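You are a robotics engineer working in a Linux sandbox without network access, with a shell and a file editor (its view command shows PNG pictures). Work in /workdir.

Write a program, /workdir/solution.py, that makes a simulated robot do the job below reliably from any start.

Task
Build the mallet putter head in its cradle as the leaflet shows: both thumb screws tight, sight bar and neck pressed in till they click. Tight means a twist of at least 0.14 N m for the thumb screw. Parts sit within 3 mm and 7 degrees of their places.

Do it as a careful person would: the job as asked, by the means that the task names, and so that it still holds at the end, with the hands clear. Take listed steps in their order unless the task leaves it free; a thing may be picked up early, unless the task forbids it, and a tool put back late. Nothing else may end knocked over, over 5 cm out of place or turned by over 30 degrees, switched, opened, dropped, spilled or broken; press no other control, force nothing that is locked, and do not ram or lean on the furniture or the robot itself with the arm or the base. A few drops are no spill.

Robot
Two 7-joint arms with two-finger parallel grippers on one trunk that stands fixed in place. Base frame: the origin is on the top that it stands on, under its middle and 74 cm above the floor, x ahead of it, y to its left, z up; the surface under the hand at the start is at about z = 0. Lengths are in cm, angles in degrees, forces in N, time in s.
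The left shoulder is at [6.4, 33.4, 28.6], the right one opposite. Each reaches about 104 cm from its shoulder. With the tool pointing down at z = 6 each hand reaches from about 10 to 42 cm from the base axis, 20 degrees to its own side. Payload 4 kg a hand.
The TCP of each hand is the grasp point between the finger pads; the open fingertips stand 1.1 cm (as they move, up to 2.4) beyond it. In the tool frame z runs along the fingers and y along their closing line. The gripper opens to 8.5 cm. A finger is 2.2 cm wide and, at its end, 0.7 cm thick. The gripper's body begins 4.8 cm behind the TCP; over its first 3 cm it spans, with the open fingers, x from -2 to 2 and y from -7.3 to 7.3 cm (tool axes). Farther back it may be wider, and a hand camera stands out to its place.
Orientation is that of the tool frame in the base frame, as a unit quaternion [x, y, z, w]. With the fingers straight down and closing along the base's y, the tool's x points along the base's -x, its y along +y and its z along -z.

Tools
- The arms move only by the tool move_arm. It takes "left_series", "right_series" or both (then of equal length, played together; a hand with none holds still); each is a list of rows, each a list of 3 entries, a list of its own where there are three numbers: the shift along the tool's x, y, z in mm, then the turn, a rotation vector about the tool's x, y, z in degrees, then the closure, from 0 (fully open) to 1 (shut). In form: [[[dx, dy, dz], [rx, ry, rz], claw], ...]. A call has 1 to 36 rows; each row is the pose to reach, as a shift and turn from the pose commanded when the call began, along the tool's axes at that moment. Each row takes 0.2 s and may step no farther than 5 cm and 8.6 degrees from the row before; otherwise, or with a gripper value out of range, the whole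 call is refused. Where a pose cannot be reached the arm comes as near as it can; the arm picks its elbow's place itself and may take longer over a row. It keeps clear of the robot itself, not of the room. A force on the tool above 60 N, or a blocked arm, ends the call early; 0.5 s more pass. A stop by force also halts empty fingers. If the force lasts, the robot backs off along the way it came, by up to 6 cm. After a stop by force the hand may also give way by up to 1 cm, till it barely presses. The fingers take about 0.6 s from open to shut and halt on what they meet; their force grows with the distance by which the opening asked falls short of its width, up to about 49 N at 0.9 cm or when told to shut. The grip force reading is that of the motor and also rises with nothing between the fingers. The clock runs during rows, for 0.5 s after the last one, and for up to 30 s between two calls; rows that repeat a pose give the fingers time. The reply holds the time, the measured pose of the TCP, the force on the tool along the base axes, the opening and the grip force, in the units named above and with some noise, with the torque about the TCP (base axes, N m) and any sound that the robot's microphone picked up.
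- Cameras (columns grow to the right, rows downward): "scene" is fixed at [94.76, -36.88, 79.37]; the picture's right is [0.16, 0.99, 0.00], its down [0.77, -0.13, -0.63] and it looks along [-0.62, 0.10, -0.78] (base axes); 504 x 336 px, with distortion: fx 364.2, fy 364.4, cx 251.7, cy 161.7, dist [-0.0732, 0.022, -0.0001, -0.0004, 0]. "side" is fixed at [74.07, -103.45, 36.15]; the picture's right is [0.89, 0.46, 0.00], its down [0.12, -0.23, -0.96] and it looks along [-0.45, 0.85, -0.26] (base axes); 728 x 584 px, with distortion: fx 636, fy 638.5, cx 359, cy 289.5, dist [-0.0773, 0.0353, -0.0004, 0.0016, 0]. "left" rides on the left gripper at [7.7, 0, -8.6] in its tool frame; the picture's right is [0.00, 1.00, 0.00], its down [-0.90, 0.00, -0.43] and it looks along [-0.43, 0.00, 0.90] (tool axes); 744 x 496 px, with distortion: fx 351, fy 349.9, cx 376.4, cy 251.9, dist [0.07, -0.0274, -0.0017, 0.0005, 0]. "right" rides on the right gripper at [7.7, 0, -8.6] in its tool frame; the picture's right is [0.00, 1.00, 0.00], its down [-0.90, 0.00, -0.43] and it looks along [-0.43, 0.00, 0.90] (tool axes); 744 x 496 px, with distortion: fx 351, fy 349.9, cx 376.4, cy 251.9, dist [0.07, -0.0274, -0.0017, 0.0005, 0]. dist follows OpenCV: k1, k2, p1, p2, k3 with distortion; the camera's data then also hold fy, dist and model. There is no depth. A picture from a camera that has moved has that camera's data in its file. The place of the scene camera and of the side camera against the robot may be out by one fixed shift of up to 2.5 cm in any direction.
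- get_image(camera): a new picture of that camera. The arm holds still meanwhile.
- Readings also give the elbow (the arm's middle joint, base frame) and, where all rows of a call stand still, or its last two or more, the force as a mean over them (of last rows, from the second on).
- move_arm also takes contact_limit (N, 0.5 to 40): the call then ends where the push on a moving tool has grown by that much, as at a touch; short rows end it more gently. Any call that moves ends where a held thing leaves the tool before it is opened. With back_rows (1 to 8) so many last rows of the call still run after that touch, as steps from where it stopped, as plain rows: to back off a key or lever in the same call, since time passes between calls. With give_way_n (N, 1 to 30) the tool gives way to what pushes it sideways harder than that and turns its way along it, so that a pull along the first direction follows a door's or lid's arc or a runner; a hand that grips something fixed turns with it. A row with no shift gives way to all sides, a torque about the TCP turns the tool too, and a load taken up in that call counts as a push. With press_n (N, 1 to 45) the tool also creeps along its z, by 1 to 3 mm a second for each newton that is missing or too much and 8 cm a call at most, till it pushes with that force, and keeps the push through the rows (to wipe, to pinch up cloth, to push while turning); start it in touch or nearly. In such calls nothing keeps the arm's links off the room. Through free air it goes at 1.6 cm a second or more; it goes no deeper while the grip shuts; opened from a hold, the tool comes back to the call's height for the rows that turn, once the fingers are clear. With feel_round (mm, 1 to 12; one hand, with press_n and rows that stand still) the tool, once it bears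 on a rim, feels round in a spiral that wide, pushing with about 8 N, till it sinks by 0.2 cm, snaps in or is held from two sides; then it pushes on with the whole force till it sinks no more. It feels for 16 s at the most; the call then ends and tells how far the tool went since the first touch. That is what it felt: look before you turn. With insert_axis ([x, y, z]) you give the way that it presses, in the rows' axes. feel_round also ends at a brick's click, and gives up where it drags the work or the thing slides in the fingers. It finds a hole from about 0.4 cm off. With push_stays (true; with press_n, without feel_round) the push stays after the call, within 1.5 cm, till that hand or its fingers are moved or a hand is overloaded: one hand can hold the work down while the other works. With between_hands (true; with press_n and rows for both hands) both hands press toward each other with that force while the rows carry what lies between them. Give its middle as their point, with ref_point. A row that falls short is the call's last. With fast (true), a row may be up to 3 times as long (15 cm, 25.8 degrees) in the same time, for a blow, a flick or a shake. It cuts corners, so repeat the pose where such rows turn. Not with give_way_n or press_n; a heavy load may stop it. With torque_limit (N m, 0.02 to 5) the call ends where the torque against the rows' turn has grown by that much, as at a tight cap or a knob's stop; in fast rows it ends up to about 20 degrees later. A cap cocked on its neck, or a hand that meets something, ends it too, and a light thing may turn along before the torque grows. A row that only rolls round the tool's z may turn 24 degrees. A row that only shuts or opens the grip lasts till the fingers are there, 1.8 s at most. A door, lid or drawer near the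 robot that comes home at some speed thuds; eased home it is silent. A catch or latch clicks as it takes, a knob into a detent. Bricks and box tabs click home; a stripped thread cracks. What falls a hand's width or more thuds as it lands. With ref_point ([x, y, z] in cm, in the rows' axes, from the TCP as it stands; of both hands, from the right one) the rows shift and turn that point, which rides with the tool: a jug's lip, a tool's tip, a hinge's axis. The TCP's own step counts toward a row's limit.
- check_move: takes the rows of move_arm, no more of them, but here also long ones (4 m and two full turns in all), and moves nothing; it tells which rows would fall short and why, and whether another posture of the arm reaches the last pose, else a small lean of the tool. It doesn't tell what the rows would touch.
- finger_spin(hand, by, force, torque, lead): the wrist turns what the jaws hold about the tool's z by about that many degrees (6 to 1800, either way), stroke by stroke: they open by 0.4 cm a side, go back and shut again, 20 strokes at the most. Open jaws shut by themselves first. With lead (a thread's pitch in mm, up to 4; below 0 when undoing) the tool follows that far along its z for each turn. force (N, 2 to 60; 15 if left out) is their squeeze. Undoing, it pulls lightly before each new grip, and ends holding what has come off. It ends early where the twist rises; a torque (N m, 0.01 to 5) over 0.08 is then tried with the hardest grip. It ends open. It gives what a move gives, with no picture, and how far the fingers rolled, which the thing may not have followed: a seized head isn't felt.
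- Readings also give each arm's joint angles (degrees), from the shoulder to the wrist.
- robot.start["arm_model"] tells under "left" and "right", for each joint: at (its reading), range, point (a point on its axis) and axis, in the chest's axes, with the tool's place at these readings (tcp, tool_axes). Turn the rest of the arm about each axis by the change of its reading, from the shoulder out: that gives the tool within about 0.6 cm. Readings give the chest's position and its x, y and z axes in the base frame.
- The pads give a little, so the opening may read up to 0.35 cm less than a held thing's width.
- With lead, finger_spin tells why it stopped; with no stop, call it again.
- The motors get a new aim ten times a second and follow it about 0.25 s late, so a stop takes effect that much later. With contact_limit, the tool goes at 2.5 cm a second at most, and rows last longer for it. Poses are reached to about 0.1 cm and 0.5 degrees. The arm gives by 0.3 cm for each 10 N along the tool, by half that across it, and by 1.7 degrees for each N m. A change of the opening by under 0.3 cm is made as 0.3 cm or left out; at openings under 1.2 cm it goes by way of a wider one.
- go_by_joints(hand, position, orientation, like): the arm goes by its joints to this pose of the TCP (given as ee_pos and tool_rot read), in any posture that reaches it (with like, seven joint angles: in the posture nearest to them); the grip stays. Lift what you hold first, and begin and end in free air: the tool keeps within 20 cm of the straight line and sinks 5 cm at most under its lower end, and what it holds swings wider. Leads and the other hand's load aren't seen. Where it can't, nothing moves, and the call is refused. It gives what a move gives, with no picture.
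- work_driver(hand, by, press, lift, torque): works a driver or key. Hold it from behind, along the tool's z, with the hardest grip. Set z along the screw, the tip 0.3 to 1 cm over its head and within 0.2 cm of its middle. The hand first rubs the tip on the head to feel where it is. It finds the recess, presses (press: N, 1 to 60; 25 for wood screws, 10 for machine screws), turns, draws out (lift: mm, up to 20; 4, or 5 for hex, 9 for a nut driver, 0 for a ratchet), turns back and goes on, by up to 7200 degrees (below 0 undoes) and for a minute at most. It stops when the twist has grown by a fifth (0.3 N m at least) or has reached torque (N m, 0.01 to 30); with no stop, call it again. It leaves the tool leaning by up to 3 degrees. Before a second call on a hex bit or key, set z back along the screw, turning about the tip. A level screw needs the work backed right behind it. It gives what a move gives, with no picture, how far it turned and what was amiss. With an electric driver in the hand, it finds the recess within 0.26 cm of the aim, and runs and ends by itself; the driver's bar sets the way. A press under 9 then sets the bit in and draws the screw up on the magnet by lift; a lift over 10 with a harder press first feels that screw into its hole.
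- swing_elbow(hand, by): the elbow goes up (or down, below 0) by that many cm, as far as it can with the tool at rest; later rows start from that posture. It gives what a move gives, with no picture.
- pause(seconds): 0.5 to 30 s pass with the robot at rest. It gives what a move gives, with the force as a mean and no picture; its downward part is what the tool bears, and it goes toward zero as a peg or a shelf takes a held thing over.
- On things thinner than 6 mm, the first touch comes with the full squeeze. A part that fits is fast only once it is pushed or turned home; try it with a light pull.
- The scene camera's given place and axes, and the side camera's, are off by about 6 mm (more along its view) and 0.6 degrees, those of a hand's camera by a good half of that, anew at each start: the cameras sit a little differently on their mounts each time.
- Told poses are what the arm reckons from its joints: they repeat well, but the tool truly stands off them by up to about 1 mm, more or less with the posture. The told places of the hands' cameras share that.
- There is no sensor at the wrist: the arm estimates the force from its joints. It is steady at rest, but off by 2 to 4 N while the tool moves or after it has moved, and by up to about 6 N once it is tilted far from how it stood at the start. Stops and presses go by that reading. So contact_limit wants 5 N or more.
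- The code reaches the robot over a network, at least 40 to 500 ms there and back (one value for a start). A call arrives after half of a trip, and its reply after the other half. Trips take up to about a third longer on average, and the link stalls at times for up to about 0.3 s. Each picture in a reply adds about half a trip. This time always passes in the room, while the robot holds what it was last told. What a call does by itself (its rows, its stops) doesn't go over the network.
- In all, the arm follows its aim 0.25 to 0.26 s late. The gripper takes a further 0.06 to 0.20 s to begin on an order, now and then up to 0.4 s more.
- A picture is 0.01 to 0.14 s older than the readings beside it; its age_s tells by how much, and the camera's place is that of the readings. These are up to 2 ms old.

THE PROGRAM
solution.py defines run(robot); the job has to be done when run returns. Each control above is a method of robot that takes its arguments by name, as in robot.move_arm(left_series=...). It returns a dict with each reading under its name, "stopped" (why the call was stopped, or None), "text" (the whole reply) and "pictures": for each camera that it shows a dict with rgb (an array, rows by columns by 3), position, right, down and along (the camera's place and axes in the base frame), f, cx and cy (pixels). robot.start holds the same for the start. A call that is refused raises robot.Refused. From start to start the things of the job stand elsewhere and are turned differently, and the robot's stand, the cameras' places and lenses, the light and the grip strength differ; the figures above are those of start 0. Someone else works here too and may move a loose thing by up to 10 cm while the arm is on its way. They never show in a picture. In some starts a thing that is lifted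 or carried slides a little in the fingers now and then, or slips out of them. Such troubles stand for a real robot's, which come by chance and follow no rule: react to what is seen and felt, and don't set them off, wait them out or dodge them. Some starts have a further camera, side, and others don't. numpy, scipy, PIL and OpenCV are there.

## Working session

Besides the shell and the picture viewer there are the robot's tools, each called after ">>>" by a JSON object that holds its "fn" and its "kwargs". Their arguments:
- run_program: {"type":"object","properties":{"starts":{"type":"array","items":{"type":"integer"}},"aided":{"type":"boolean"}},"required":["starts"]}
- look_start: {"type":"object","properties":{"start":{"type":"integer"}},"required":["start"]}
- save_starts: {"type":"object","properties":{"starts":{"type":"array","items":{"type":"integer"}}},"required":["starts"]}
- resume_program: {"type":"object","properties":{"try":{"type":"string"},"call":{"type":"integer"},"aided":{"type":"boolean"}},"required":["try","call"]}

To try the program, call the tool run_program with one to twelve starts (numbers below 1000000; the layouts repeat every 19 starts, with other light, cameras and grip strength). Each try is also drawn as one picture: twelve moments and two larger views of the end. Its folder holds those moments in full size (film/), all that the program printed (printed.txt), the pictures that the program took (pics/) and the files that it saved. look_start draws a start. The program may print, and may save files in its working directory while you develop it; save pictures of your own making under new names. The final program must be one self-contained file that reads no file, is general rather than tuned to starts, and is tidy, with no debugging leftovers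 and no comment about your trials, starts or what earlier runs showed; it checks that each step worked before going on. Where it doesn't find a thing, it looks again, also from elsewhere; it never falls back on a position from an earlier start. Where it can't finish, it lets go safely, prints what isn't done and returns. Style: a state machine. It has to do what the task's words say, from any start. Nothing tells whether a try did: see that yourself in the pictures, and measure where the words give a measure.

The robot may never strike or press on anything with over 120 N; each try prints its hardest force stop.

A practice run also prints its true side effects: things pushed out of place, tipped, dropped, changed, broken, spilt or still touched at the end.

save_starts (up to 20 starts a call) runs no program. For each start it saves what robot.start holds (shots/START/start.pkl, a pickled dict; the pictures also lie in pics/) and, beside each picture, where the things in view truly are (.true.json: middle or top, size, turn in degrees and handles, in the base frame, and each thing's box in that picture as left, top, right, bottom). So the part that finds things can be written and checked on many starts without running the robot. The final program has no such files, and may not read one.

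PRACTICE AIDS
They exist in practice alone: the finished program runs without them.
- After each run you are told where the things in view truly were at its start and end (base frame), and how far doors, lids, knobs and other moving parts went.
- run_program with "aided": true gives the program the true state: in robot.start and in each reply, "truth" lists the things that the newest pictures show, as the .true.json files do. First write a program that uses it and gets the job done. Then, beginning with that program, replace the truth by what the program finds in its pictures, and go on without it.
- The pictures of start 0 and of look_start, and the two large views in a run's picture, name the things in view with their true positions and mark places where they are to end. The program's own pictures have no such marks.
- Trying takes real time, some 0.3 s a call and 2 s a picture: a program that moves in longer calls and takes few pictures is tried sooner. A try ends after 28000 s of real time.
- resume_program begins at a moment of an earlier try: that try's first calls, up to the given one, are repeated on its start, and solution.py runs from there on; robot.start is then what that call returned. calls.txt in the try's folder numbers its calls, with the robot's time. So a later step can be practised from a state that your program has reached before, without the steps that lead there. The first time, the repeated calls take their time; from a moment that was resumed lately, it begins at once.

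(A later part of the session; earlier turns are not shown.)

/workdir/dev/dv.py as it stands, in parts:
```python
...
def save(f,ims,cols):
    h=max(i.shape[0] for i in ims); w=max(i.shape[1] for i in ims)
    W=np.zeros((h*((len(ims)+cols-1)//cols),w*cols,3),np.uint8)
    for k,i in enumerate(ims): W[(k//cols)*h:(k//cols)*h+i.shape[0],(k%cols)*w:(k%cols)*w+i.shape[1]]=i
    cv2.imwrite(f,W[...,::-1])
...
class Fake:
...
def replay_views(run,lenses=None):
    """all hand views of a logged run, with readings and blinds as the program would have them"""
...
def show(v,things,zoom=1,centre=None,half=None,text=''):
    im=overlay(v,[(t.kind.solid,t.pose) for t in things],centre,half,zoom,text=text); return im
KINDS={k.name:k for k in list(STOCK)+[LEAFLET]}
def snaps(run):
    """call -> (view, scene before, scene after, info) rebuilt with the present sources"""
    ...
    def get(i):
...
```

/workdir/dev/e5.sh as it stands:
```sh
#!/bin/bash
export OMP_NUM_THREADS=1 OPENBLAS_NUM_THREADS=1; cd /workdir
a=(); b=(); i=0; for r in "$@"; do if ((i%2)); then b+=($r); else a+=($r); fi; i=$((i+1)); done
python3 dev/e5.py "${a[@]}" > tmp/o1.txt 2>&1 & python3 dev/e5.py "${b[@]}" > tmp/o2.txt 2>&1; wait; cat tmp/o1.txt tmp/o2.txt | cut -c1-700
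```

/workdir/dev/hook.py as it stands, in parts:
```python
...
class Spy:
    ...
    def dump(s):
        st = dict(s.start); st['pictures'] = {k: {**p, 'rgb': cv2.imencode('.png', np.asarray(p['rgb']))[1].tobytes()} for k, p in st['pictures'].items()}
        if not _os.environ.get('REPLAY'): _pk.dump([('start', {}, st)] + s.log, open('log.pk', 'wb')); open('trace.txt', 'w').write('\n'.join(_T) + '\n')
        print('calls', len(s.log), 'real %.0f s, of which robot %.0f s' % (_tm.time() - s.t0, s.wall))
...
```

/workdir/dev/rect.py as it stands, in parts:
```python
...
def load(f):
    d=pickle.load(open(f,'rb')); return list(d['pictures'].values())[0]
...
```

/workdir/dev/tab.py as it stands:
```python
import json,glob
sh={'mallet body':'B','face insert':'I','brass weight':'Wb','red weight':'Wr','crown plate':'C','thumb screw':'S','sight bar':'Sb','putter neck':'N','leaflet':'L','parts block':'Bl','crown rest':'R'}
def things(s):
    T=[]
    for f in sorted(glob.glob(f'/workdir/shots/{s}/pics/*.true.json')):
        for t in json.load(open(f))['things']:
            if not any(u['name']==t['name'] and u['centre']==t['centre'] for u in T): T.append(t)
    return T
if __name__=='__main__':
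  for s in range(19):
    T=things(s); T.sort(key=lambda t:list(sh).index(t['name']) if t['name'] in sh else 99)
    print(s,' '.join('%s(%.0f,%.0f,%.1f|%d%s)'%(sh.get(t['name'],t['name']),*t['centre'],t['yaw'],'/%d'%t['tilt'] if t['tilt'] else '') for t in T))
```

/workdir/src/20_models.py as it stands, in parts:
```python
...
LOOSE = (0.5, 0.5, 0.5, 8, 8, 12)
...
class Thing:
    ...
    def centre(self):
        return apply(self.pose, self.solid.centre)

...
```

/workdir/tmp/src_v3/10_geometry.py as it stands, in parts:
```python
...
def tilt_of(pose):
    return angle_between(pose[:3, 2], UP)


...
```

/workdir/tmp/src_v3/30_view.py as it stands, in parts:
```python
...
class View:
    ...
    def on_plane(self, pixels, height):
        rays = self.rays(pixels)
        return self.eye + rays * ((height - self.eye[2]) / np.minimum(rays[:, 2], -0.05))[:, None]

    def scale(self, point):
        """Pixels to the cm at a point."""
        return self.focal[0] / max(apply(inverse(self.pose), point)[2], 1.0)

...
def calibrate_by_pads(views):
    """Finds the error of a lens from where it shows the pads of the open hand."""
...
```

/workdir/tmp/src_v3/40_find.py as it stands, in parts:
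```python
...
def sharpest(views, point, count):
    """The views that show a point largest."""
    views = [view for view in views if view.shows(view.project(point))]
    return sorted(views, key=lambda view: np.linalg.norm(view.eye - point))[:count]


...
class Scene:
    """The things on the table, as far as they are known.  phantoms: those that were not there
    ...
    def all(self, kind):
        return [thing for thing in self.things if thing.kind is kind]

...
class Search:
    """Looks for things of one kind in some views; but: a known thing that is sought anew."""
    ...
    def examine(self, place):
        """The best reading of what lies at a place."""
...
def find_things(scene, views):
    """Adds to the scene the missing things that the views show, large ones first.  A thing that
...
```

```bash
cd /workdir && cat dev/e5.py dev/d1.py dev/ov.py && time dev/e5.sh 010_start22 010_start30 011_start23 011_start27
```

```text
"""perception regression on aided snapshots: python3 dev/e5.py RUN.. ; prints problems and score ranges"""
import sys; sys.path.insert(0,'/workdir/dev')
from dv import *
from tab import sh
import collections
ST=collections.defaultdict(list); bad=0; N=0
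for run in sys.argv[1:]:
    S,get=snaps(run); out=[]
    for c,s in S.items():
        if s['state'] not in('locate','inspect','search'): continue
        v,sc,_=get(c); T=[u for u in v.truth or [] if 'centre' in u]
        if not T: continue
        point=v.on_plane([v.middle+(0,-20)],1)[0]; before=list(sc.things)
        if s['part'] is not None and s['state']=='locate': sc.things[s['part']].scale=0
        review_things(sc,[v],point); find_things(sc,[v])
        def near(t):
            c_=[u for u in T if u['name']==t.kind.name]
            u=min(c_,key=lambda u:np.linalg.norm(t.centre-u['centre'])) if c_ else None
            return u,(np.linalg.norm(t.centre-u['centre']) if u else 99)
        for t in before:
            if t not in sc.things and near(t)[1]<1: out.append('#%d LOST %s%s'%(c,sh[t.kind.name],'(refound)' if any(np.linalg.norm(o.centre-t.centre)<1.5 for o in sc.all(t.kind)) else ''))
        for t in sc.things:
            if t.seated or t.kind is LEAFLET: continue
            u,d=near(t); close=np.linalg.norm(t.centre-point)<9 and v.shows(v.project(t.centre))
            if t not in before and d>1.5: out.append('#%d FALSE %s %.2f/%.2f s%d'%(c,sh[t.kind.name],t.edges,t.colour,t.scale))
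            elif close and t.kind.pinches:
                N+=1
                if d>.35 or abs(tilt_of(t.pose)-u['tilt'])>8: out.append('#%d %s d%.1f t%d/%s %.2f/%.2f'%(c,sh[t.kind.name],d,tilt_of(t.pose),u and u['tilt'],t.edges,t.colour))
                else: ST[sh[t.kind.name]].append((t.edges,t.colour,t.score))
    bad+=len(out); print(run,' | '.join(out),flush=True)
print('bad',bad,'of',N,' '.join('%s e%.2f c%.2f s%.2f/%.2f'%(k,*np.median(a,0),np.min(a,0)[2]) for k,a in ST.items()))
import sys; sys.path.insert(0,'/workdir/dev')
from dv import *
from tab import things,sh
ims=[]
for s in map(int,sys.argv[1:]):
    vs=replay_views(f'008_start{s}'); t=time.time()
    for side in('left','right'): calibrate_by_pads([v for v in vs if v.side==side])
    t1=time.time(); sc=Scene(); use=vs[:4]; find_things(sc,use); T=things(s%19); out=[]
    for th in sc.things:
        c=[u for u in T if u['name']==th.kind.name]; n=sh.get(th.kind.name,'Cr')
        if not c: out.append('%s %.2f/%.2f'%(n,th.edges,th.colour)); continue
        u=min(c,key=lambda u:np.linalg.norm(th.centre-u['centre'])); d=np.linalg.norm(th.centre-u['centre'])
        out.append('%s%s %.2f/%.2f d%.1f t%d/%d'%('!!' if d>.7 or abs(tilt_of(th.pose)-u['tilt'])>8 else '',n,th.edges,th.colour,d,tilt_of(th.pose),u['tilt']))
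    print(s,'cal %.0fs find %.0fs'%(t1-t,time.time()-t1),'MISSING',[k.name for k in sc.missing()],' | '.join(out),flush=True)
    ims.append(show(vs[3],sc.things,1.25))
save('tmp/a%s.png'%sys.argv[1],ims,2)
"""python3 dev/ov.py RUN call[,call..] [zoom half]: replays and draws the scene's models over those pictures, as known when the next picture/move is made"""
import sys; sys.path.insert(0,'/workdir/dev')
from rp import *
def overlay(G,v,items,centre=None,half=None,zoom=2,reach=3,text='',others=()):
    im=cv2.resize(v.rgb,None,fx=zoom,fy=zoom,interpolation=cv2.INTER_CUBIC)
    Z=lambda p:tuple(int(round(a)) for a in (np.array(p)+.5)*zoom-.5)
    for t in items:
        pts,px,n=v.model_edges(t.kind.solid,t.pose,[o for o in items if o is not t and o.kind.name!='leaflet'])
        if len(pts)<2: continue
        off,s=v.find_edges(px,n,reach)
        for p,o,w in zip(px,off,G['edge_trust'](s)):
            cv2.circle(im,Z(p),1,((0,255,0) if abs(o)<.7 else (255,255,0) if abs(o)<1.4 else (255,0,0)) if w>.3 else (255,0,255),-1)
    if centre is not None:
        c=Z(v.project(np.array(centre,float))); h=[int(a*zoom) for a in np.broadcast_to(half,2)]
        im=cv2.copyMakeBorder(im,h[1],h[1],h[0],h[0],cv2.BORDER_CONSTANT)
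        c=np.clip(c,0,[v.rgb.shape[1]*zoom,v.rgb.shape[0]*zoom]).astype(int)
        im=im[c[1]:c[1]+2*h[1],c[0]:c[0]+2*h[0]].copy()
    cv2.putText(im,text,(2,12),0,.42,(255,255,0))
    return im
def save(f,ims,cols):
    h=max(i.shape[0] for i in ims); w=max(i.shape[1] for i in ims)
    W=np.zeros((h*((len(ims)+cols-1)//cols),w*cols,3),np.uint8)
    for k,i in enumerate(ims): W[(k//cols)*h:(k//cols)*h+i.shape[0],(k%cols)*w:(k%cols)*w+i.shape[1]]=i
    cv2.imwrite(f,W[...,::-1])
def snapshots(run,calls):
    """for each picture call: (view, copy of things at the next robot call, part centre)"""
    import copy
    G={}; d=glob.glob(f'/workdir/runs/{run}*/')[0]; exec(compile(open(d+'solution.py').read(),d+'solution.py','exec'),G)
    G['print']=lambda *a:None
    rb=Replay(loadlog(run),max(calls)); job=G['Job'](G['Spy'](rb)); out={}; views={}
    look=G['Arm'].look
    def spylook(s,other):
        v=look(s,other); views[rb.i]=v; return v
    G['Arm'].look=spylook
    ga=Replay.__getattr__
    class R2(Replay):
        def __getattr__(s,name):
            f=ga(s,name)
            def g(**kw):
                if s.i in calls and s.i in views and s.i not in out:
                    v=copy.copy(views[s.i]); v.lens=copy.copy(v.lens)
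                    out[s.i]=(v,[copy.copy(t) for t in job.scene.things],job.part.centre if job.part else None)
                return f(**kw)
            return g
    rb.__class__=R2
    try: job.run()
    except End: pass
    return G,job,out
if __name__=='__main__':
    run=sys.argv[1]; calls=[int(c) for c in sys.argv[2].split(',')]; zoom=float(sys.argv[3]) if len(sys.argv)>3 else 1; half=[int(a) for a in sys.argv[4].split(',')] if len(sys.argv)>4 else None
    G,job,out=snapshots(run,calls); ims=[]
    for c in calls:
        v,things,centre=out[c]; things=[t for t in things if t.kind.name!='leaflet']
        ims.append(overlay(G,v,things,centre if half else None,half,zoom,text=f'{run} #{c}'))
        if len(sys.argv)>5: ims.append(overlay(G,v,[],centre if half else None,half,zoom))
    save('/workdir/tmp/ov.png',ims,min(len(ims),max(1,int(1500//ims[0].shape[1]))))
010_start22 #13 Wb d0.8 t179/0 0.82/0.81 | #19 Wb d0.8 t179/0 0.87/0.83 | #414 FALSE N 0.43/0.67 s7 | #432 FALSE N 0.39/0.68 s7 | #450 FALSE N 0.38/0.56 s7 | #474 FALSE N 0.42/0.65 s8
011_start23 #14 FALSE B 0.37/0.69 s10
bad 7 of 60 Sb e0.90 c0.87 s0.89/0.84 Wr e0.68 c0.88 s0.79/0.74 B e0.77 c0.91 s0.84/0.84 I e0.94 c0.89 s0.92/0.91 Wb e0.67 c0.90 s0.77/0.75 S e0.81 c0.74 s0.78/0.55 C e0.79 c0.95 s0.87/0.85 N e0.63 c0.60 s0.62/0.51
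010_start30 #82 Wb d0.8 t179/0 0.91/0.74 | #86 Wb d0.8 t179/0 0.85/0.70 | #90 Wb d0.8 t179/0 0.82/0.58 | #94 Wb d0.3 t175/0 0.75/0.77 | #98 Wb d0.4 t179/0 0.75/0.69
011_start27 #14 FALSE S 0.45/0.43 s12 | #30 FALSE S 0.47/0.60 s18 | #343 FALSE Wb 0.44/0.58 s13 | #410 FALSE Wb 0.53/0.56 s14 | #428 Wb d0.4 t97/90 0.70/0.92
bad 10 of 98 B e0.86 c0.94 s0.90/0.88 I e0.81 c0.67 s0.73/0.72 Wb e0.65 c0.88 s0.75/0.66 N e0.57 c0.86 s0.68/0.67 Wr e0.73 c0.89 s0.80/0.66 S e0.79 c0.73 s0.74/0.72 C e0.83 c0.97 s0.90/0.90 Sb e0.87 c0.88 s0.88/0.83
real	0m37.958s
user	1m6.805s
sys	0m1.455s
```

```bash
cd /workdir && sed -n 1,200p dev/dv.py | cut -c1-220
```

```text
"""dev helpers: exec the src files into this namespace"""
import glob, pickle, sys, os, json, time
for _f in sorted(glob.glob('/workdir/src/*.py')): exec(compile(open(_f).read(),_f,'exec'))
np.set_printoptions(linewidth=200,suppress=True,precision=3)
def loadview(f,lens,opening=8.5):
    d=pickle.load(open(f,'rb')); v=View(list(d['pictures'].values())[0],lens,opening); v.name=f.split('/')[-1][:-4]; return v
def overlay(v,items,centre=None,half=None,zoom=2,reach=3,marks=True,text=''):
    im=cv2.resize(v.rgb,None,fx=zoom,fy=zoom,interpolation=cv2.INTER_CUBIC)
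    Z=lambda p:tuple(int(round(a)) for a in (np.array(p)+.5)*zoom-.5)
    for solid,pose in items:
        pts,px,n=v.model_edges(solid,pose)
        if len(pts)<2: continue
        off,s=v.find_edges(px,n,reach)
        for p,o,t in zip(px,off,edge_trust(s)):
            cv2.circle(im,Z(p),1,((0,255,0) if abs(o)<.7 else (255,255,0) if abs(o)<1.4 else (255,0,0)) if t>.3 and marks else (255,0,255),-1)
    if centre is not None:
        c=Z(v.project(np.array(centre,float))); h=[int(a*zoom) for a in np.broadcast_to(half,2)]
        im=cv2.copyMakeBorder(im,h[1],h[1],h[0],h[0],cv2.BORDER_CONSTANT)
        c=np.clip(c,0,[v.rgb.shape[1]*zoom,v.rgb.shape[0]*zoom]).astype(int)
        im=im[c[1]:c[1]+2*h[1],c[0]:c[0]+2*h[0]].copy()
    cv2.putText(im,getattr(v,'name','')+' '+text,(2,12),0,.42,(255,255,0))
    return im
def save(f,ims,cols):
    h=max(i.shape[0] for i in ims); w=max(i.shape[1] for i in ims)
    W=np.zeros((h*((len(ims)+cols-1)//cols),w*cols,3),np.uint8)
    for k,i in enumerate(ims): W[(k//cols)*h:(k//cols)*h+i.shape[0],(k%cols)*w:(k%cols)*w+i.shape[1]]=i
    cv2.imwrite(f,W[...,::-1])
def P(pose): return '[%.3f %.3f %.3f | yaw %.2f tilt %.2f]'%(*pose[:3,3],yaw_of(pose),tilt_of(pose))
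def L(lens): return np.r_[lens.error[:3,3],rotation_vector(lens.error[:3,:3])]
def fit_shape(make,par,free,groups,rounds=(4,3,2,2),sig=0.15):
    """groups: list of dict(pose,views,spread,lens(bool)). joint fit of shape params, poses, lenses"""
    par=dict(par); par0=dict(par)
    for reach in rounds:
        solid=make(**par); S0,cr=solid.edges(); dS=[]
        for k in free:
            for e in (2e-4,-2e-4):
                S1,_=make(**{**par,k:par[k]+e}).edges()
                if S1.shape==S0.shape and np.abs(S1-S0)[:,0].max()<.01: break
            else: print('param',k,'changes sampling'); S1=S0
            dS.append((S1[:,0]-S0[:,0])/e)
        dS=np.array(dS); from scipy.spatial import cKDTree; tree=cKDTree(S0[:,0])
        n=len(free); N=n+12*len(groups); H=np.zeros((N,N)); b=np.zeros(N); allg=[]
        for gi,g in enumerate(groups):
            pose=g['pose']; centre=apply(pose,solid.centre)
            for v in g['views']:
                pts,px,nr=v.model_edges(solid,pose,g.get('others',()))
                if len(pts)<4: continue
                off,st=v.find_edges(px,nr,reach); idx=tree.query(pts)[1]
                world=apply(pose,pts); cam=v.pose; local=apply(inverse(cam),world)
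                sl=nr*v.focal/local[:,2:]; sl=np.c_[sl,-(sl*local[:,:2]).sum(1)/local[:,2]]; push=sl@cam[:3,:3].T
                J=np.zeros((len(pts),N))
                if n: J[:,:n]=np.einsum('kij,ij->ik',dS[:,idx]@pose[:3,:3].T,push)
                J[:,n+12*gi:n+12*gi+12]=np.c_[push,np.radians(cross(world-centre,push)),-sl,-np.radians(cross(local,sl))]
                w=edge_trust(st)/(1+(off/(.35*reach))**2)**2
                H+=J.T@(J*w[:,None]); b+=J.T@(w*off); allg.append(off[edge_trust(st)>.5])
        st=np.r_[[1/sig**2]*n,np.concatenate([1/np.r_[g['spread'],([.4]*3+[.5]*3 if g.get('lens') else [1e-6]*6)]**2 for g in groups])]
        b[:n]-=st[:n]*np.array([par[k]-par0[k] for k in free])
        for gi,g in enumerate(groups):
            i=n+12*gi
            if g.get('lens'): b[i+6:i+12]-=st[i+6:i+12]*L(g['views'][0].lens)
            if 'z' in g: b[i+2]-=st[i+2]*(g['pose'][2,3]-g['z'])
        step=np.linalg.solve(H+np.diag(st),b)
        for k,s in zip(free,step): par[k]+=s
        for gi,g in enumerate(groups):
            s=step[n+12*gi:n+12*gi+12]; c=apply(g['pose'],solid.centre)
            g['pose']=shift(*c+s[:3])@turn(*s[3:6])@shift(*-c)@g['pose']
            l=g['views'][0].lens; l.error=l.error@shift(*s[6:9])@turn(*s[9:])
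    sd=np.sqrt(np.diag(np.linalg.inv(H+np.diag(st))))
    print('median |gap| %.2f'%np.median(np.abs(np.concatenate(allg))),{k:'%.3f(%.3f)'%(par[k],s) for k,s in zip(free,sd)})
    return par,make(**par)
def loadlog(run):
    f=glob.glob(f'/workdir/runs/{run}*/log.pk')[0]; log=pickle.load(open(f,'rb'))
    for n,k,r in log:
        for p in (r.get('pictures') or {}).values(): p['rgb']=cv2.imdecode(np.frombuffer(p['rgb'],np.uint8),-1)
    return log
class Fake:
    """kinematics-only robot"""
    class Refused(Exception): pass
    def __init__(s,start):
        s.start=start; s.ch={h:Chain(start,h) for h in('left','right')}; s.r={k:v for k,v in start.items() if k not in('pictures',)}; s.n=0
    def put(s,h,q):
        T=s.ch[h].forward(q)[0]; s.r[h+'_joint angles']=list(q); s.r[h+'_ee_pos']=list(T[:3,3]); s.r[h+'_tool_rot']=list(Rotation.from_matrix(T[:3,:3]).as_quat())
    def move_arm(s,left_series=None,right_series=None,**kw):
        s.n+=1; s.r['stopped']=None; s.r['text']=''
        for h,rows in(('left',left_series),('right',right_series)):
            if not rows: continue
            assert len(rows)<=36
            T=pose_of(Rotation.from_quat(s.r[h+'_tool_rot']).as_matrix(),s.r[h+'_ee_pos']); ps=[T@shift(*np.array(r[0])/10)@turn(*r[1]) for r in rows]
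            for a,b in zip([T]+ps,ps):
                d,an=difference(a,b); assert d<=5 and an<=8.6,(d,an)
            rng=s.ch[h].range; s.ch[h].range=rng+[-2.4,2.4]
            tr=s.ch[h].follow(np.array(s.r[h+'_joint angles']),ps); s.ch[h].range=rng
            if tr is None: s.r['stopped']='blocked'; print('FAKE: blocked'); continue
            s.put(h,tr[-1]); s.r[h+'_ee_pos']=list(ps[-1][:3,3]); s.r[h+'_tool_rot']=list(Rotation.from_matrix(ps[-1][:3,:3]).as_quat())
            s.r[h+'_opening']=8.5*(1-rows[-1][2]); s.r['time']+=.2*len(rows)+.8
        return dict(s.r)
    def check_move(s,**kw): return {'text':'every row is in reach'}
    def swing_elbow(s,hand,by):
        ch=s.ch[hand]; q=np.array(s.r[hand+'_joint angles']); T=ch.forward(q)[0]
        for k in range(300):
            t,p,a=ch.forward(q); J=np.c_[cross(a,t[:3,3]-p),30*a].T; n=np.linalg.svd(J)[2][-1]
            dz=cross(a[:3],p[3]-p[:3])[:,2]@n[:3]
            if abs(dz)<.15: break
            tr=ch.follow(q+np.sign(dz*by)*n*1.5,[T])
            if tr is None or (np.abs(tr[0][[0,2,4,6]])>169).any(): break
            q=tr[0]; s.r['time']+=.04
        s.r[hand+'_joint angles']=list(q); s.r[hand+'_elbow']=list(ch.forward(q)[1][3]); return dict(s.r)
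    def get_image(s,camera):
        T=pose_of(Rotation.from_quat(s.r[camera+'_tool_rot']).as_matrix(),s.r[camera+'_ee_pos'])@MOUNT; s.r['time']+=.3
        return {'pictures':{camera:{**s.start['pictures'][camera],'position':T[:3,3],'right':T[:3,0],'down':T[:3,1],'along':T[:3,2]}}}
def start_of(s): return pickle.load(open(f'/workdir/shots/{s}/start.pkl','rb'))
def replay_views(run,lenses=None):
    """all hand views of a logged run, with readings and blinds as the program would have them"""
    log=loadlog(run); st=log[0][2]
    class Rb: start=st
    R=dict(st); arms={s:Arm(Rb,s,R,[]) for s in('left','right')}; vs=[]
    for i,(n,k,r) in enumerate(log):
        R.update(r)
        for c,p in (r.get('pictures') or {}).items():
            if c in arms:
                v=arms[c].view(p,arms['left' if c=='right' else 'right']); v.name=f'{run[4:]} {c[0]}{len(vs)} call{i}'; v.side=c; v.call=i; v.truth=r.get('truth'); vs.append(v)
    return vs
def show(v,things,zoom=1,centre=None,half=None,text=''):
    im=overlay(v,[(t.kind.solid,t.pose) for t in things],centre,half,zoom,text=text); return im
KINDS={k.name:k for k in list(STOCK)+[LEAFLET]}
def snaps(run):
    """call -> (view, scene before, scene after, info) rebuilt with the present sources"""
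    log=pickle.load(open(glob.glob(f'/workdir/runs/{run}*/log.pk')[0],'rb')); S=pickle.load(open(f'/workdir/tmp/snap_{run}.pk','rb'))
    def get(i):
        s=S[i]; p=dict(log[i][2]['pictures'][s['side']]); p['rgb']=cv2.imdecode(np.frombuffer(p['rgb'],np.uint8),-1)
        lens=Lens(); lens.mount,lens.error=s['mount'],s['error']; v=View(p,lens,s['reading'],s['opening'],s['blinds']); v.name=f'{run[4:]} #{i}'; v.truth=log[i][2].get('truth')
        def scene(ts):
            sc=Scene(); sc.table=np.unpackbits(s['table'])[:sc.table.size].reshape(sc.table.shape)>0
            for d in ts:
                t=Thing(KINDS[d['kind']],d['pose'].copy()); t.seated,t.held,t.matches,t.colour,t.scale=d['seated'],d['held'],d.get('matches',np.full(30,d.get('edges',0.))),d['colour'],d['scale']; t.spread=LOOSE if d['loo
            return sc
        return v,scene(s['before']),scene(s['after'])
    return S,get

def huemap(v):
    pal={'green':(0,110,0),'grey':(150,150,150),'tan':(200,140,80),'yellow':(255,230,0),'red':(255,0,0),'blue':(0,60,255)}
    im=np.array([pal[n] for n,_,_ in HUES],np.uint8)[v.colours[0]]; im[~v.clear]//=3; return im
def logs_at(v,px,r=3):
    logs=np.log(cv2.GaussianBlur(v.image,(0,0),.7)+6); red,blue,light=logs[...,0]-logs[...,1],logs[...,2]-logs[...,1],logs[...,1]
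    green=v.clear&(red<-.05)&(blue<0)&(red+blue<-.25); ref=[np.median(p[green]) for p in(red,blue,light)] if green.sum()>500 else [-.14,-.2,np.median(light)]
    x,y=map(int,px); return np.round([np.median(p[y-r:y+r+1,x-r:x+r+1])-m for p,m in zip((red,blue,light),ref)],2),np.round(ref,2),int(green.sum())
```

```bash
cd /workdir && cat > dev/x3.py <<'E'
"""python3 dev/x3.py RUN:call:KIND ...  shows all hypotheses of examine near the true things of that kind"""
import sys; sys.path.insert(0,'/workdir/dev')
from dv import *
ims=[]
for a in sys.argv[1:]:
    run,c,k=a.split(':')[:3]; S,get=snaps(run); v,sc,_=get(int(c)); kind=globals()[k]
    point=v.on_plane([v.middle+(0,-20)],1)[0]
    for u in [u for u in v.truth if u['name']==kind.name and np.linalg.norm(u['centre']-point)<9]:
        but=min(sc.all(kind),key=lambda t:np.linalg.norm(t.centre-u['centre']),default=None)
        if but and np.linalg.norm(but.centre-u['centre'])>2.5: but=None
        se=Search(sc,kind,[v],but); R=[]; m=se.measure
        def mm(*a): t=m(*a); R.append(t); return t
        se.measure=mm; best=se.examine(np.array(u['centre'][:2]))
        print(a,u['centre'],u['tilt'],' | '.join('%st%d z%.2f d%.1f %.2f/%.2f n%d m%.2f'%('*'*(t is best),tilt_of(t.pose),t.centre[2],np.linalg.norm(t.centre-u['centre']),t.edges,t.colour,len(t.matches),t.merit) for t in R))
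        true=min(R,key=lambda t:np.linalg.norm(t.centre-u['centre'])+abs(tilt_of(t.pose)-u['tilt'])/30)
        h=int(v.scale(u['centre'])*kind.solid.radius*1.5); z=125/h
        ims+=[show(v,[],z,u['centre'],h),show(v,[best],z,u['centre'],h),show(v,[true],z,u['centre'],h)]
save('tmp/x.png',ims,6)
E
python3 dev/x3.py 010_start22:13:BRASS 010_start22:19:BRASS 010_start30:82:BRASS 010_start30:94:BRASS | cut -c1-500
```

```text
010_start22:13:BRASS [25.0, -12.3, 2.7] 0 *t179 z1.87 d0.8 0.80/0.80 n60 m1.35 | t0 z2.67 d0.0 0.66/0.78 n92 m1.34 | t0 z1.88 d0.9 0.66/0.54 n72 m1.18 | t179 z2.67 d0.3 0.57/0.87 n61 m1.21 | t89 z1.70 d1.0 0.34/0.73 n78 m0.96
010_start22:19:BRASS [25.0, -12.3, 2.7] 0 *t179 z1.87 d0.8 0.86/0.83 n60 m1.41 | t0 z1.88 d0.9 0.66/0.72 n83 m1.29 | t0 z2.67 d0.0 0.69/0.84 n93 m1.39 | t179 z2.67 d0.3 0.67/0.88 n60 m1.29 | t90 z1.70 d1.1 0.39/0.69 n71 m0.98
010_start30:82:BRASS [41.5, -27.4, 1.9] 0 *t179 z1.07 d0.8 0.90/0.74 n59 m1.38 | t0 z1.48 d0.4 0.72/0.69 n93 m1.34 | t179 z1.67 d0.4 0.78/0.74 n59 m1.30 | t89 z0.90 d1.2 0.37/0.73 n67 m0.97 | t89 z0.90 d1.0 0.31/0.74 n91 m0.95 | t176 z1.65 d0.3 0.85/0.79 n59 m1.38
010_start30:94:BRASS [41.5, -27.4, 1.9] 0 t0 z1.08 d0.9 0.54/0.63 n79 m1.15 | *t179 z1.07 d0.8 0.80/0.68 n60 m1.29 | t0 z1.68 d0.2 0.64/0.63 n93 m1.25 | t179 z1.67 d0.3 0.64/0.70 n60 m1.19 | t89 z0.90 d1.0 0.30/0.65 n92 m0.91 | t173 z1.68 d0.3 0.73/0.77 n59 m1.28
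```

View /workdir/tmp/x.png

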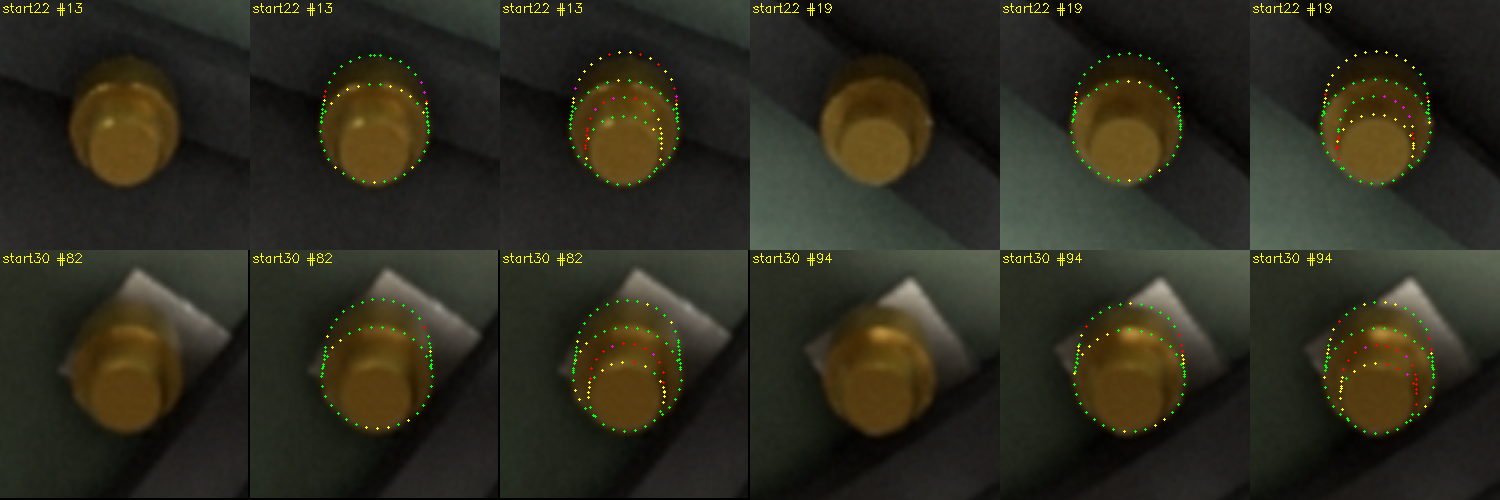

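```bash
cd /workdir && cat > dev/h1.py <<'E'
"""collects all hypotheses of examine at the true places: python3 dev/h1.py OUT RUN.."""
import sys; sys.path.insert(0,'/workdir/dev')
from dv import *
from tab import things
D=[]
def collect(tag,views,sc,T):
    for u in T:
        kind=KINDS.get(u['name'])
        if not kind or not kind.pinches or 'centre' not in u: continue
        c=np.array(u['centre']); vs=sharpest(views,c,1)
        if not vs or vs[0].scale(c)<6 or any(t.seated and t.kind is kind and np.linalg.norm(t.centre-c)<1.5 for t in sc.things): continue
        but=min([t for t in sc.all(kind) if not t.seated],key=lambda t:np.linalg.norm(t.centre-c),default=None)
        if but and np.linalg.norm(but.centre-c)>2.5: but=None
        se=Search(sc,kind,views,but); R=[]; m=se.measure
        def mm(*a): t=m(*a); R.append(t); return t
        se.measure=mm; se.examine(c[:2]+(.1,.1))
        D.append((tag,kind.name,u['tilt'],[dict(e=t.edges,c=t.colour,n=len(t.matches),views=len(sharpest(views,t.centre,3)),usual=t.usual,loose=t.spread is LOOSE,scale=t.scale,d=np.linalg.norm(t.centre-c),tilt=tilt_of(t.pose)) for t in R]))
for run in sys.argv[2:]:
    if run.startswith('008'):
        vs=replay_views(run)
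        for side in('left','right'): calibrate_by_pads([v for v in vs if v.side==side])
        sc=Scene(); find_things(sc,vs[:4]); T=things(int(run.split('start')[1])%19)
        collect(run,vs[:4],sc,T)
        for v in vs[4:]: collect(run+' %d'%v.call,[v],sc,T)
        continue
    S,get=snaps(run)
    for c,s in S.items():
        if s['state'] in('locate','inspect','search'):
            v,_,sc=get(c); collect(run+' %d'%c,[v],sc,v.truth or [])
pickle.dump(D,open(sys.argv[1],'wb')); print(len(D))
E
ls tmp/snap_*; export OMP_NUM_THREADS=1 OPENBLAS_NUM_THREADS=1; time (python3 dev/h1.py tmp/h_a.pk 010_start22 011_start27 008_start{19,20,21,22,23} & python3 dev/h1.py tmp/h_b.pk 010_start30 011_start23 010_start23 008_start{24,26,27,30,31}; wait)
```

```text
tmp/snap_009_start23.pk
tmp/snap_010_start22.pk
tmp/snap_010_start23.pk
tmp/snap_010_start30.pk
tmp/snap_011_start23.pk
tmp/snap_011_start27.pk
279
372
real	1m37.782s
user	2m53.908s
sys	0m2.314s
```

```bash
cd /workdir && cat > dev/h2.py <<'E'
import pickle,numpy as np,itertools,collections
D=pickle.load(open('tmp/h_a.pk','rb'))+pickle.load(open('tmp/h_b.pk','rb'))
ok=lambda h,t:h['d']<(.4 if h['scale']>12 else .7) and abs(h['tilt']-t)<10
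S=[d for d in D if any(ok(h,d[2]) for h in d[3])]
print(len(D),'with right hypothesis',len(S))
c=collections.Counter((d[1],d[2],d[0].split()[0][4:]) for d in D if not any(ok(h,d[2]) for h in d[3])); print(dict(c))
def ev(f,v=False):
    bad=[]
    for tag,k,t,H in S:
        b=max(H,key=lambda h:f(h)-.04*h['loose'])
        if not ok(b,t): bad.append((tag[4:],k[:9],t,round(b['tilt']),round(b['d'],1),round(b['scale'])))
    if v: print(bad)
    return len(bad),sum(b[5]>12 for b in bad)
old=lambda h:np.sqrt(h['e']*max(h['c'],0))+.15*np.log1p(h['e']*h['n'])-(0 if h['usual'] else .6/max(h['scale'],1))
print('old',ev(old,1))
R=[]
for wc,wn,we,db,d0 in itertools.product((.2,.35,.5,.7),(.15,.25,.35,.45),(.3,.45,.6),(.3,.6,1),(0,.03,.06)):
    f=lambda h:wc*np.log(max(h['c'],.05))+wn*np.log(h['n'])+we*np.log(max(h['e'],.05))-(0 if h['usual'] else d0+db/max(h['scale'],1))
    R.append((ev(f),wc,wn,we,db,d0))
R.sort(key=lambda r:r[0][0]+2*r[0][1]); print(*R[:8],sep='\n')
R=[]
for wn,db,d0 in itertools.product((.15,.2,.25,.3,.35),(0,.3,.6,1),(0,.03,.06)):
    f=lambda h:np.sqrt(h['e']*max(h['c'],0))+wn*np.log1p(h['e']*h['n'])-(0 if h['usual'] else d0+db/max(h['scale'],1))
    R.append((ev(f),wn,db,d0,f.__code__ and 0))
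R.sort(key=lambda r:r[0][0]+2*r[0][1]); print(*R[:6],sep='\n')
_,wn,db,d0,_=R[0]; ev(lambda h:np.sqrt(h['e']*max(h['c'],0))+wn*np.log1p(h['e']*h['n'])-(0 if h['usual'] else d0+db/max(h['scale'],1)),1)
E
python3 dev/h2.py | cut -c1-2500
```

```text
651 with right hypothesis 569
{('sight bar', 28, 'start22'): 3, ('thumb screw', 0, 'start22'): 8, ('thumb screw', 57, 'start22'): 1, ('red weight', 0, 'start22'): 2, ('face insert', 0, 'start27'): 1, ('thumb screw', 0, 'start27'): 7, ('thumb screw', 180, 'start27'): 9, ('red weight', 90, 'start27'): 3, ('putter neck', 90, 'start27'): 1, ('crown plate', 10, 'start27'): 1, ('thumb screw', 0, 'start19'): 2, ('mallet body', 0, 'start19'): 1, ('thumb screw', 0, 'start20'): 1, ('thumb screw', 0, 'start21'): 3, ('sight bar', 0, 'start21'): 1, ('thumb screw', 0, 'start23'): 12, ('thumb screw', 0, 'start30'): 13, ('brass weight', 0, 'start30'): 3, ('mallet body', 0, 'start23'): 1, ('putter neck', 90, 'start23'): 1, ('crown plate', 7, 'start24'): 1, ('thumb screw', 180, 'start24'): 2, ('brass weight', 0, 'start24'): 1, ('thumb screw', 0, 'start26'): 2, ('thumb screw', 0, 'start31'): 2}
[('start22 13', 'brass wei', 0, 180, np.float64(0.8), 17), ('start22 19', 'brass wei', 0, 180, np.float64(0.8), 17), ('start22 295', 'putter ne', 90, 90, np.float64(0.6), 20), ('start27 14', 'red weigh', 90, 0, np.float64(0.2), 12), ('start27 240', 'crown pla', 10, 0, np.float64(1.1), 7), ('start27 327', 'red weigh', 90, 101, np.float64(0.2), 23), ('start19 16', 'brass wei', 0, 0, np.float64(1.2), 9), ('start19 16', 'thumb scr', 90, 0, np.float64(0.1), 9), ('start20 12', 'mallet bo', 0, 0, np.float64(0.9), 9), ('start21 10', 'putter ne', 90, 90, np.float64(0.7), 8), ('start21 12', 'putter ne', 90, 90, np.float64(1.8), 9), ('start22 12', 'brass wei', 0, 0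, np.float64(0.9), 9), ('start30 82', 'brass wei', 0, 180, np.float64(0.8), 18), ('start30 86', 'brass wei', 0, 180, np.float64(0.8), 18), ('start30 94', 'brass wei', 0, 180, np.float64(0.8), 18), ('start30 94', 'sight bar', 0, 179, np.float64(0.1), 22), ('start30 98', 'brass wei', 0, 180, np.float64(0.8), 18), ('start30 143', 'red weigh', 0, 180, np.float64(0.1), 18), ('start23 107', 'brass wei', 0, 0, np.float64(0.8), 22), ('start23 111', 'brass wei', 0, 180, np.float64(0.8), 21), ('start23 119', 'brass wei', 0, 0, np.float64(0.8), 21), ('start23 127', 'brass wei', 0, 0, np.float64(0.8), 22), ('start23 131', 'brass wei', 0, 0, np.float64(0.8), 22), ('start23 135', 'brass wei', 0, 180, np.float64(0.8), 22), ('start23 139', 'brass wei', 0, 0, np.float64(0.8), 21), ('start23 147', 'brass wei', 0, 18, np.float64(0.7), 22), ('start23 151', 'brass wei', 0, 19, np.float64(0.7), 22), ('start23 155', 'brass wei', 0, 0, np.float64(0.8), 21), ('start26', 'brass wei', 0, 0, np.float64(0.9), 8), ('start26', 'brass wei', 0, 0, np.float64(0.9), 8), ('start26 10', 'brass wei', 0, 0, np.float64(1.0), 8), ('start26 10', 'brass wei', 0, 0, np.float64(1.0), 8), ('start30 14', 'brass wei', 0, 0, np.float64(1.0), 9), ('start31 12', 'mallet bo', 0, 0, np.float64(1.3), 8)]
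old (34, 20)
((16, 11), 0.2, 0.35, 0.45, 0.3, 0)
((16, 11), 0.2, 0.35, 0.45, 0.6, 0)
((17, 11), 0.2, 0.45, 0.6, 0.3, 0)
((17, 11), 0.2, 0.45, 0.6, 0.3, 0.03)
((17, 11), 0.2, 0.45, 0.6, 0.6, 0)
((17, 11), 0.35, 0.45, 0.6, 0.3, 0)
((17, 11), 0.35, 0.45, 0.6, 0.3, 0.03)
((17, 11), 0.35, 0.45, 0.6, 0.6, 0)
((23, 11), 0.25, 0.3, 0.06, 0)
((23, 11), 0.25, 0.6, 0.06, 0)
((23, 11), 0.25, 1, 0.03, 0)
((24, 11), 0.2, 0.6, 0.06, 0)
((24, 11), 0.2, 1, 0.03, 0)
((24, 11), 0.25, 1, 0.06, 0)
[('start22 295', 'putter ne', 90, 90, np.float64(0.6), 20), ('start27 14', 'red weigh', 90, 0, np.float64(0.2), 12), ('start27 327', 'red weigh', 90, 101, np.float64(0.2), 23), ('start19 16', 'brass wei', 0, 0, np.float64(1.2), 9), ('start19 16', 'thumb scr', 90, 0, np.float64(0.1), 9), ('start20 12', 'mallet bo', 0, 0, np.float64(0.9), 9), ('start21 10', 'putter ne', 90, 90, np.float64(0.7), 8), ('start21 12', 'putter ne', 90, 90, np.float64(1.8), 9), ('start22 12', 'brass wei', 0, 0, np.float64(0.9), 9), ('start30 94', 'sight bar', 0, 179, np.float64(0.1), 22), ('start23 107', 'brass wei', 0, 0, np.float64(0.8), 22), ('start23 119', 'brass wei', 0, 0, np.float64(0.8), 21), ('start23 127', 'brass wei', 0, 0, np.float64(0.8), 22), ('start23 131', 'brass wei', 0, 0, np.float64(0.8), 22), ('start23 135', 'brass wei', 0, 18, np.float64(0.7), 22), ('start23 147', 'brass wei', 0, 18, np.float64(0.7), 22), ('start23 151', 'brass wei', 0, 19, np.float64(0.7), 22), ('start23 155', 'brass wei', 0, 0, np.float64(0.8), 21), ('start26', 'brass wei', 0, 0, np.float64(0.9), 8), ('start26 10', 'brass wei', 0, 0, np.float64(1.0), 8), ('start26 10', 'brass wei', 0, 0, np.float64(1.0), 8), ('start30 14', 'brass wei', 0, 0, np.float64(1.0), 9), ('start31 12', 'mallet bo', 0, 0, np.float64(1.3), 8)]
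```

```bash
cd /workdir && cat >> dev/h2.py <<'E'
print('----')
f=lambda h:.25*np.log(max(h['c'],.05))+.35*np.log(h['n'])+.45*np.log(max(h['e'],.05))-(0 if h['usual'] else .6/max(h['scale'],1))
print(ev(f,1))
for tag,k,t,H in D:
    if not any(ok(h,t) for h in H):
        b=max(H,key=f) if H else None
        print(tag[4:],k[:8],t,'-' if not b else 's%d t%d d%.1f %.2f/%.2f'%(b['scale'],b['tilt'],b['d'],b['e'],b['c']),end=' | ')
E
python3 dev/h2.py | sed -n '/----/,$p' | sed 's/np.float64//g' | cut -c1-5000
```

```text
----
[('start22 295', 'putter ne', 90, 90, (0.6), 20), ('start27 14', 'red weigh', 90, 0, (0.2), 12), ('start27 243', 'red weigh', 90, 0, (0.2), 19), ('start27 327', 'red weigh', 90, 101, (0.2), 23), ('start20 12', 'mallet bo', 0, 0, (0.9), 9), ('start21 10', 'putter ne', 90, 90, (0.7), 8), ('start21 12', 'putter ne', 90, 90, (1.8), 9), ('start22 12', 'brass wei', 0, 0, (0.9), 9), ('start30 94', 'sight bar', 0, 179, (0.1), 22), ('start23 107', 'brass wei', 0, 18, (0.7), 22), ('start23 119', 'brass wei', 0, 0, (0.8), 21), ('start23 127', 'brass wei', 0, 19, (0.7), 22), ('start23 131', 'brass wei', 0, 18, (0.7), 22), ('start23 135', 'brass wei', 0, 18, (0.7), 22), ('start23 147', 'brass wei', 0, 18, (0.7), 22), ('start23 151', 'brass wei', 0, 19, (0.7), 22), ('start23 155', 'brass wei', 0, 0, (0.8), 21), ('start31 12', 'mallet bo', 0, 0, (1.3), 8)]
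(18, 12)
start22 19 sight ba 28 s15 t89 d0.2 0.58/0.88 | start22 39 thumb sc 0 s17 t90 d0.5 0.23/0.50 | start22 39 thumb sc 57 - | start22 39 sight ba 28 s13 t19 d0.8 0.47/0.82 | start22 88 red weig 0 s12 t98 d0.4 0.81/0.82 | start22 100 red weig 0 s11 t100 d0.4 0.87/0.78 | start22 100 thumb sc 0 s16 t61 d1.0 0.52/0.58 | start22 102 thumb sc 0 s16 t57 d0.9 0.58/0.54 | start22 125 thumb sc 0 s21 t50 d1.0 0.66/0.73 | start22 150 thumb sc 0 s13 t57 d1.2 0.19/0.49 | start22 241 thumb sc 0 s17 t57 d1.0 0.57/0.75 | start22 268 sight ba 28 s17 t84 d0.6 0.63/0.87 | start27 14 face ins 0 - | start27 14 thumb sc 0 - | start27 19 thumb sc 180 s12 t61 d0.5 0.59/0.77 | start27 62 thumb sc 0 s14 t90 d1.3 0.22/0.50 | start27 126 thumb sc 0 s10 t57 d0.6 0.42/0.54 | start27 131 thumb sc 180 s15 t71 d0.2 0.48/0.61 | start27 136 thumb sc 0 s22 t62 d0.7 0.38/0.31 | start27 188 red weig 90 - | start27 188 thumb sc 180 s12 t65 d0.9 0.40/0.55 | start27 210 thumb sc 180 s10 t61 d0.7 0.51/0.46 | start27 222 thumb sc 180 s12 t66 d0.3 0.52/0.55 | start27 269 red weig 90 - | start27 269 thumb sc 180 s12 t66 d0.3 0.50/0.51 | start27 294 thumb sc 0 s21 t57 d1.2 0.34/0.76 | start27 323 red weig 90 - | start27 323 thumb sc 180 s12 t66 d0.3 0.49/0.51 | start27 346 thumb sc 0 s18 t57 d1.2 0.46/0.74 | start27 349 putter n 90 s0 t90 d0.8 0.00/0.00 | start27 360 crown pl 10 s12 t1 d1.7 0.29/0.58 | start27 387 thumb sc 180 s15 t57 d0.3 0.45/0.56 | start27 413 thumb sc 180 s13 t57 d0.2 0.70/0.65 | start19 thumb sc 0 s8 t179 d0.6 0.61/0.81 | start19 10 mallet b 0 s0 t0 d0.8 0.00/0.00 | start19 10 thumb sc 0 s8 t57 d1.3 0.73/0.69 | start20 10 thumb sc 0 s7 t57 d0.5 0.48/0.54 | start21 10 thumb sc 0 s8 t57 d1.1 0.73/0.59 | start21 10 sight ba 0 s8 t90 d1.1 0.42/0.41 | start21 12 thumb sc 0 s8 t58 d0.8 0.58/0.65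 | start21 12 thumb sc 0 s8 t57 d0.5 0.70/0.54 | start22 12 thumb sc 0 s8 t57 d0.5 0.59/0.17 | start22 18 thumb sc 0 s8 t57 d0.8 0.57/0.63 | start23 10 thumb sc 0 s7 t57 d0.7 0.63/0.71 | start30 11 thumb sc 0 s11 t57 d1.1 0.55/0.55 | start30 33 brass we 0 s14 t4 d0.5 0.59/0.76 | start30 33 thumb sc 0 s18 t58 d0.9 0.48/0.56 | start30 56 thumb sc 0 - | start30 82 thumb sc 0 s20 t90 d0.1 0.30/0.67 | start30 90 brass we 0 s18 t0 d0.5 0.65/0.52 | start30 90 thumb sc 0 s18 t90 d0.1 0.33/0.63 | start30 94 thumb sc 0 s18 t90 d0.1 0.36/0.62 | start30 120 thumb sc 0 - | start30 120 thumb sc 0 s21 t60 d0.8 0.46/0.80 | start30 163 thumb sc 0 - | start30 163 thumb sc 0 s21 t59 d0.8 0.46/0.83 | start30 188 thumb sc 0 s16 t179 d0.6 0.43/0.53 | start30 234 thumb sc 0 s17 t66 d1.5 0.69/0.66 | start23 14 mallet b 0 s10 t0 d1.9 0.37/0.70 | start23 14 thumb sc 0 s12 t179 d0.9 0.51/0.66 | start23 17 putter n 90 - | start23 23 thumb sc 0 s9 t57 d0.3 0.57/0.68 | start23 26 thumb sc 0 s13 t57 d0.9 0.59/0.57 | start23 117 thumb sc 0 s18 t57 d1.0 0.50/0.71 | start23 117 thumb sc 0 s14 t89 d0.6 0.39/0.54 | start23 207 thumb sc 0 s12 t57 d0.3 0.54/0.35 | start23 283 thumb sc 0 s16 t47 d0.9 0.70/0.67 | start23 12 thumb sc 0 s10 t57 d0.3 0.53/0.65 | start23 12 thumb sc 0 s10 t57 d1.0 0.52/0.46 | start23 57 thumb sc 0 s18 t51 d1.0 0.58/0.70 | start23 57 thumb sc 0 s14 t89 d0.7 0.36/0.53 | start24 crown pl 7 s6 t0 d1.5 0.53/0.59 | start24 thumb sc 180 s9 t7 d0.2 0.80/0.73 | start24 10 thumb sc 180 s8 t65 d0.4 0.63/0.69 | start24 12 brass we 0 - | start26 thumb sc 0 s7 t57 d0.7 0.62/0.62 | start26 thumb sc 0 s7 t59 d0.8 0.63/0.73 | start27 thumb sc 0 s7 t57 d0.8 0.54/0.73 | start30 brass we 0 s11 t105 d0.3 0.46/0.47 | start30 9 thumb sc 0 s8 t57 d0.5 0.72/0.66 | start31 10 thumb sc 0 s8 t59 d0.8 0.63/0.70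 | start31 10 thumb sc 0 s8 t179 d0.5 0.58/0.72 | 
```

```bash
cd /workdir && sed -i 's/np.linalg.norm(u\[.centre.\]-point)<9\]/v.scale(u["centre"])>11 and v.shows(v.project(np.array(u["centre"])))]/' dev/x3.py && python3 dev/x3.py 010_start22:125:SCREW 010_start30:120:SCREW 011_start27:131:SCREW 011_start27:413:SCREW 010_start22:268:BAR 011_start27:243:RED | cut -c1-420
```

```text
010_start22:125:SCREW [39.6, -6.8, 1.0] 0 t179 z1.03 d0.5 0.39/0.51 n91 m0.96 | t57 z0.80 d0.9 0.32/0.81 n67 m0.94 | t57 z0.80 d1.1 0.48/0.78 n61 m1.10 | t57 z0.80 d1.0 0.35/0.84 n61 m0.98 | t57 z0.80 d0.9 0.32/0.81 n68 m0.95 | *t49 z0.81 d1.0 0.65/0.73 n59 m1.22 | t64 z0.71 d1.0 0.28/0.89 n69 m0.92
010_start30:120:SCREW [25.8, -31.6, 1.0] 0 Traceback (most recent call last):
  File "/workdir/dev/x3.py", line 15, in <module>
    true=min(R,key=lambda t:np.linalg.norm(t.centre-u['centre'])+abs(tilt_of(t.pose)-u['tilt'])/30)
ValueError: min() iterable argument is empty
```

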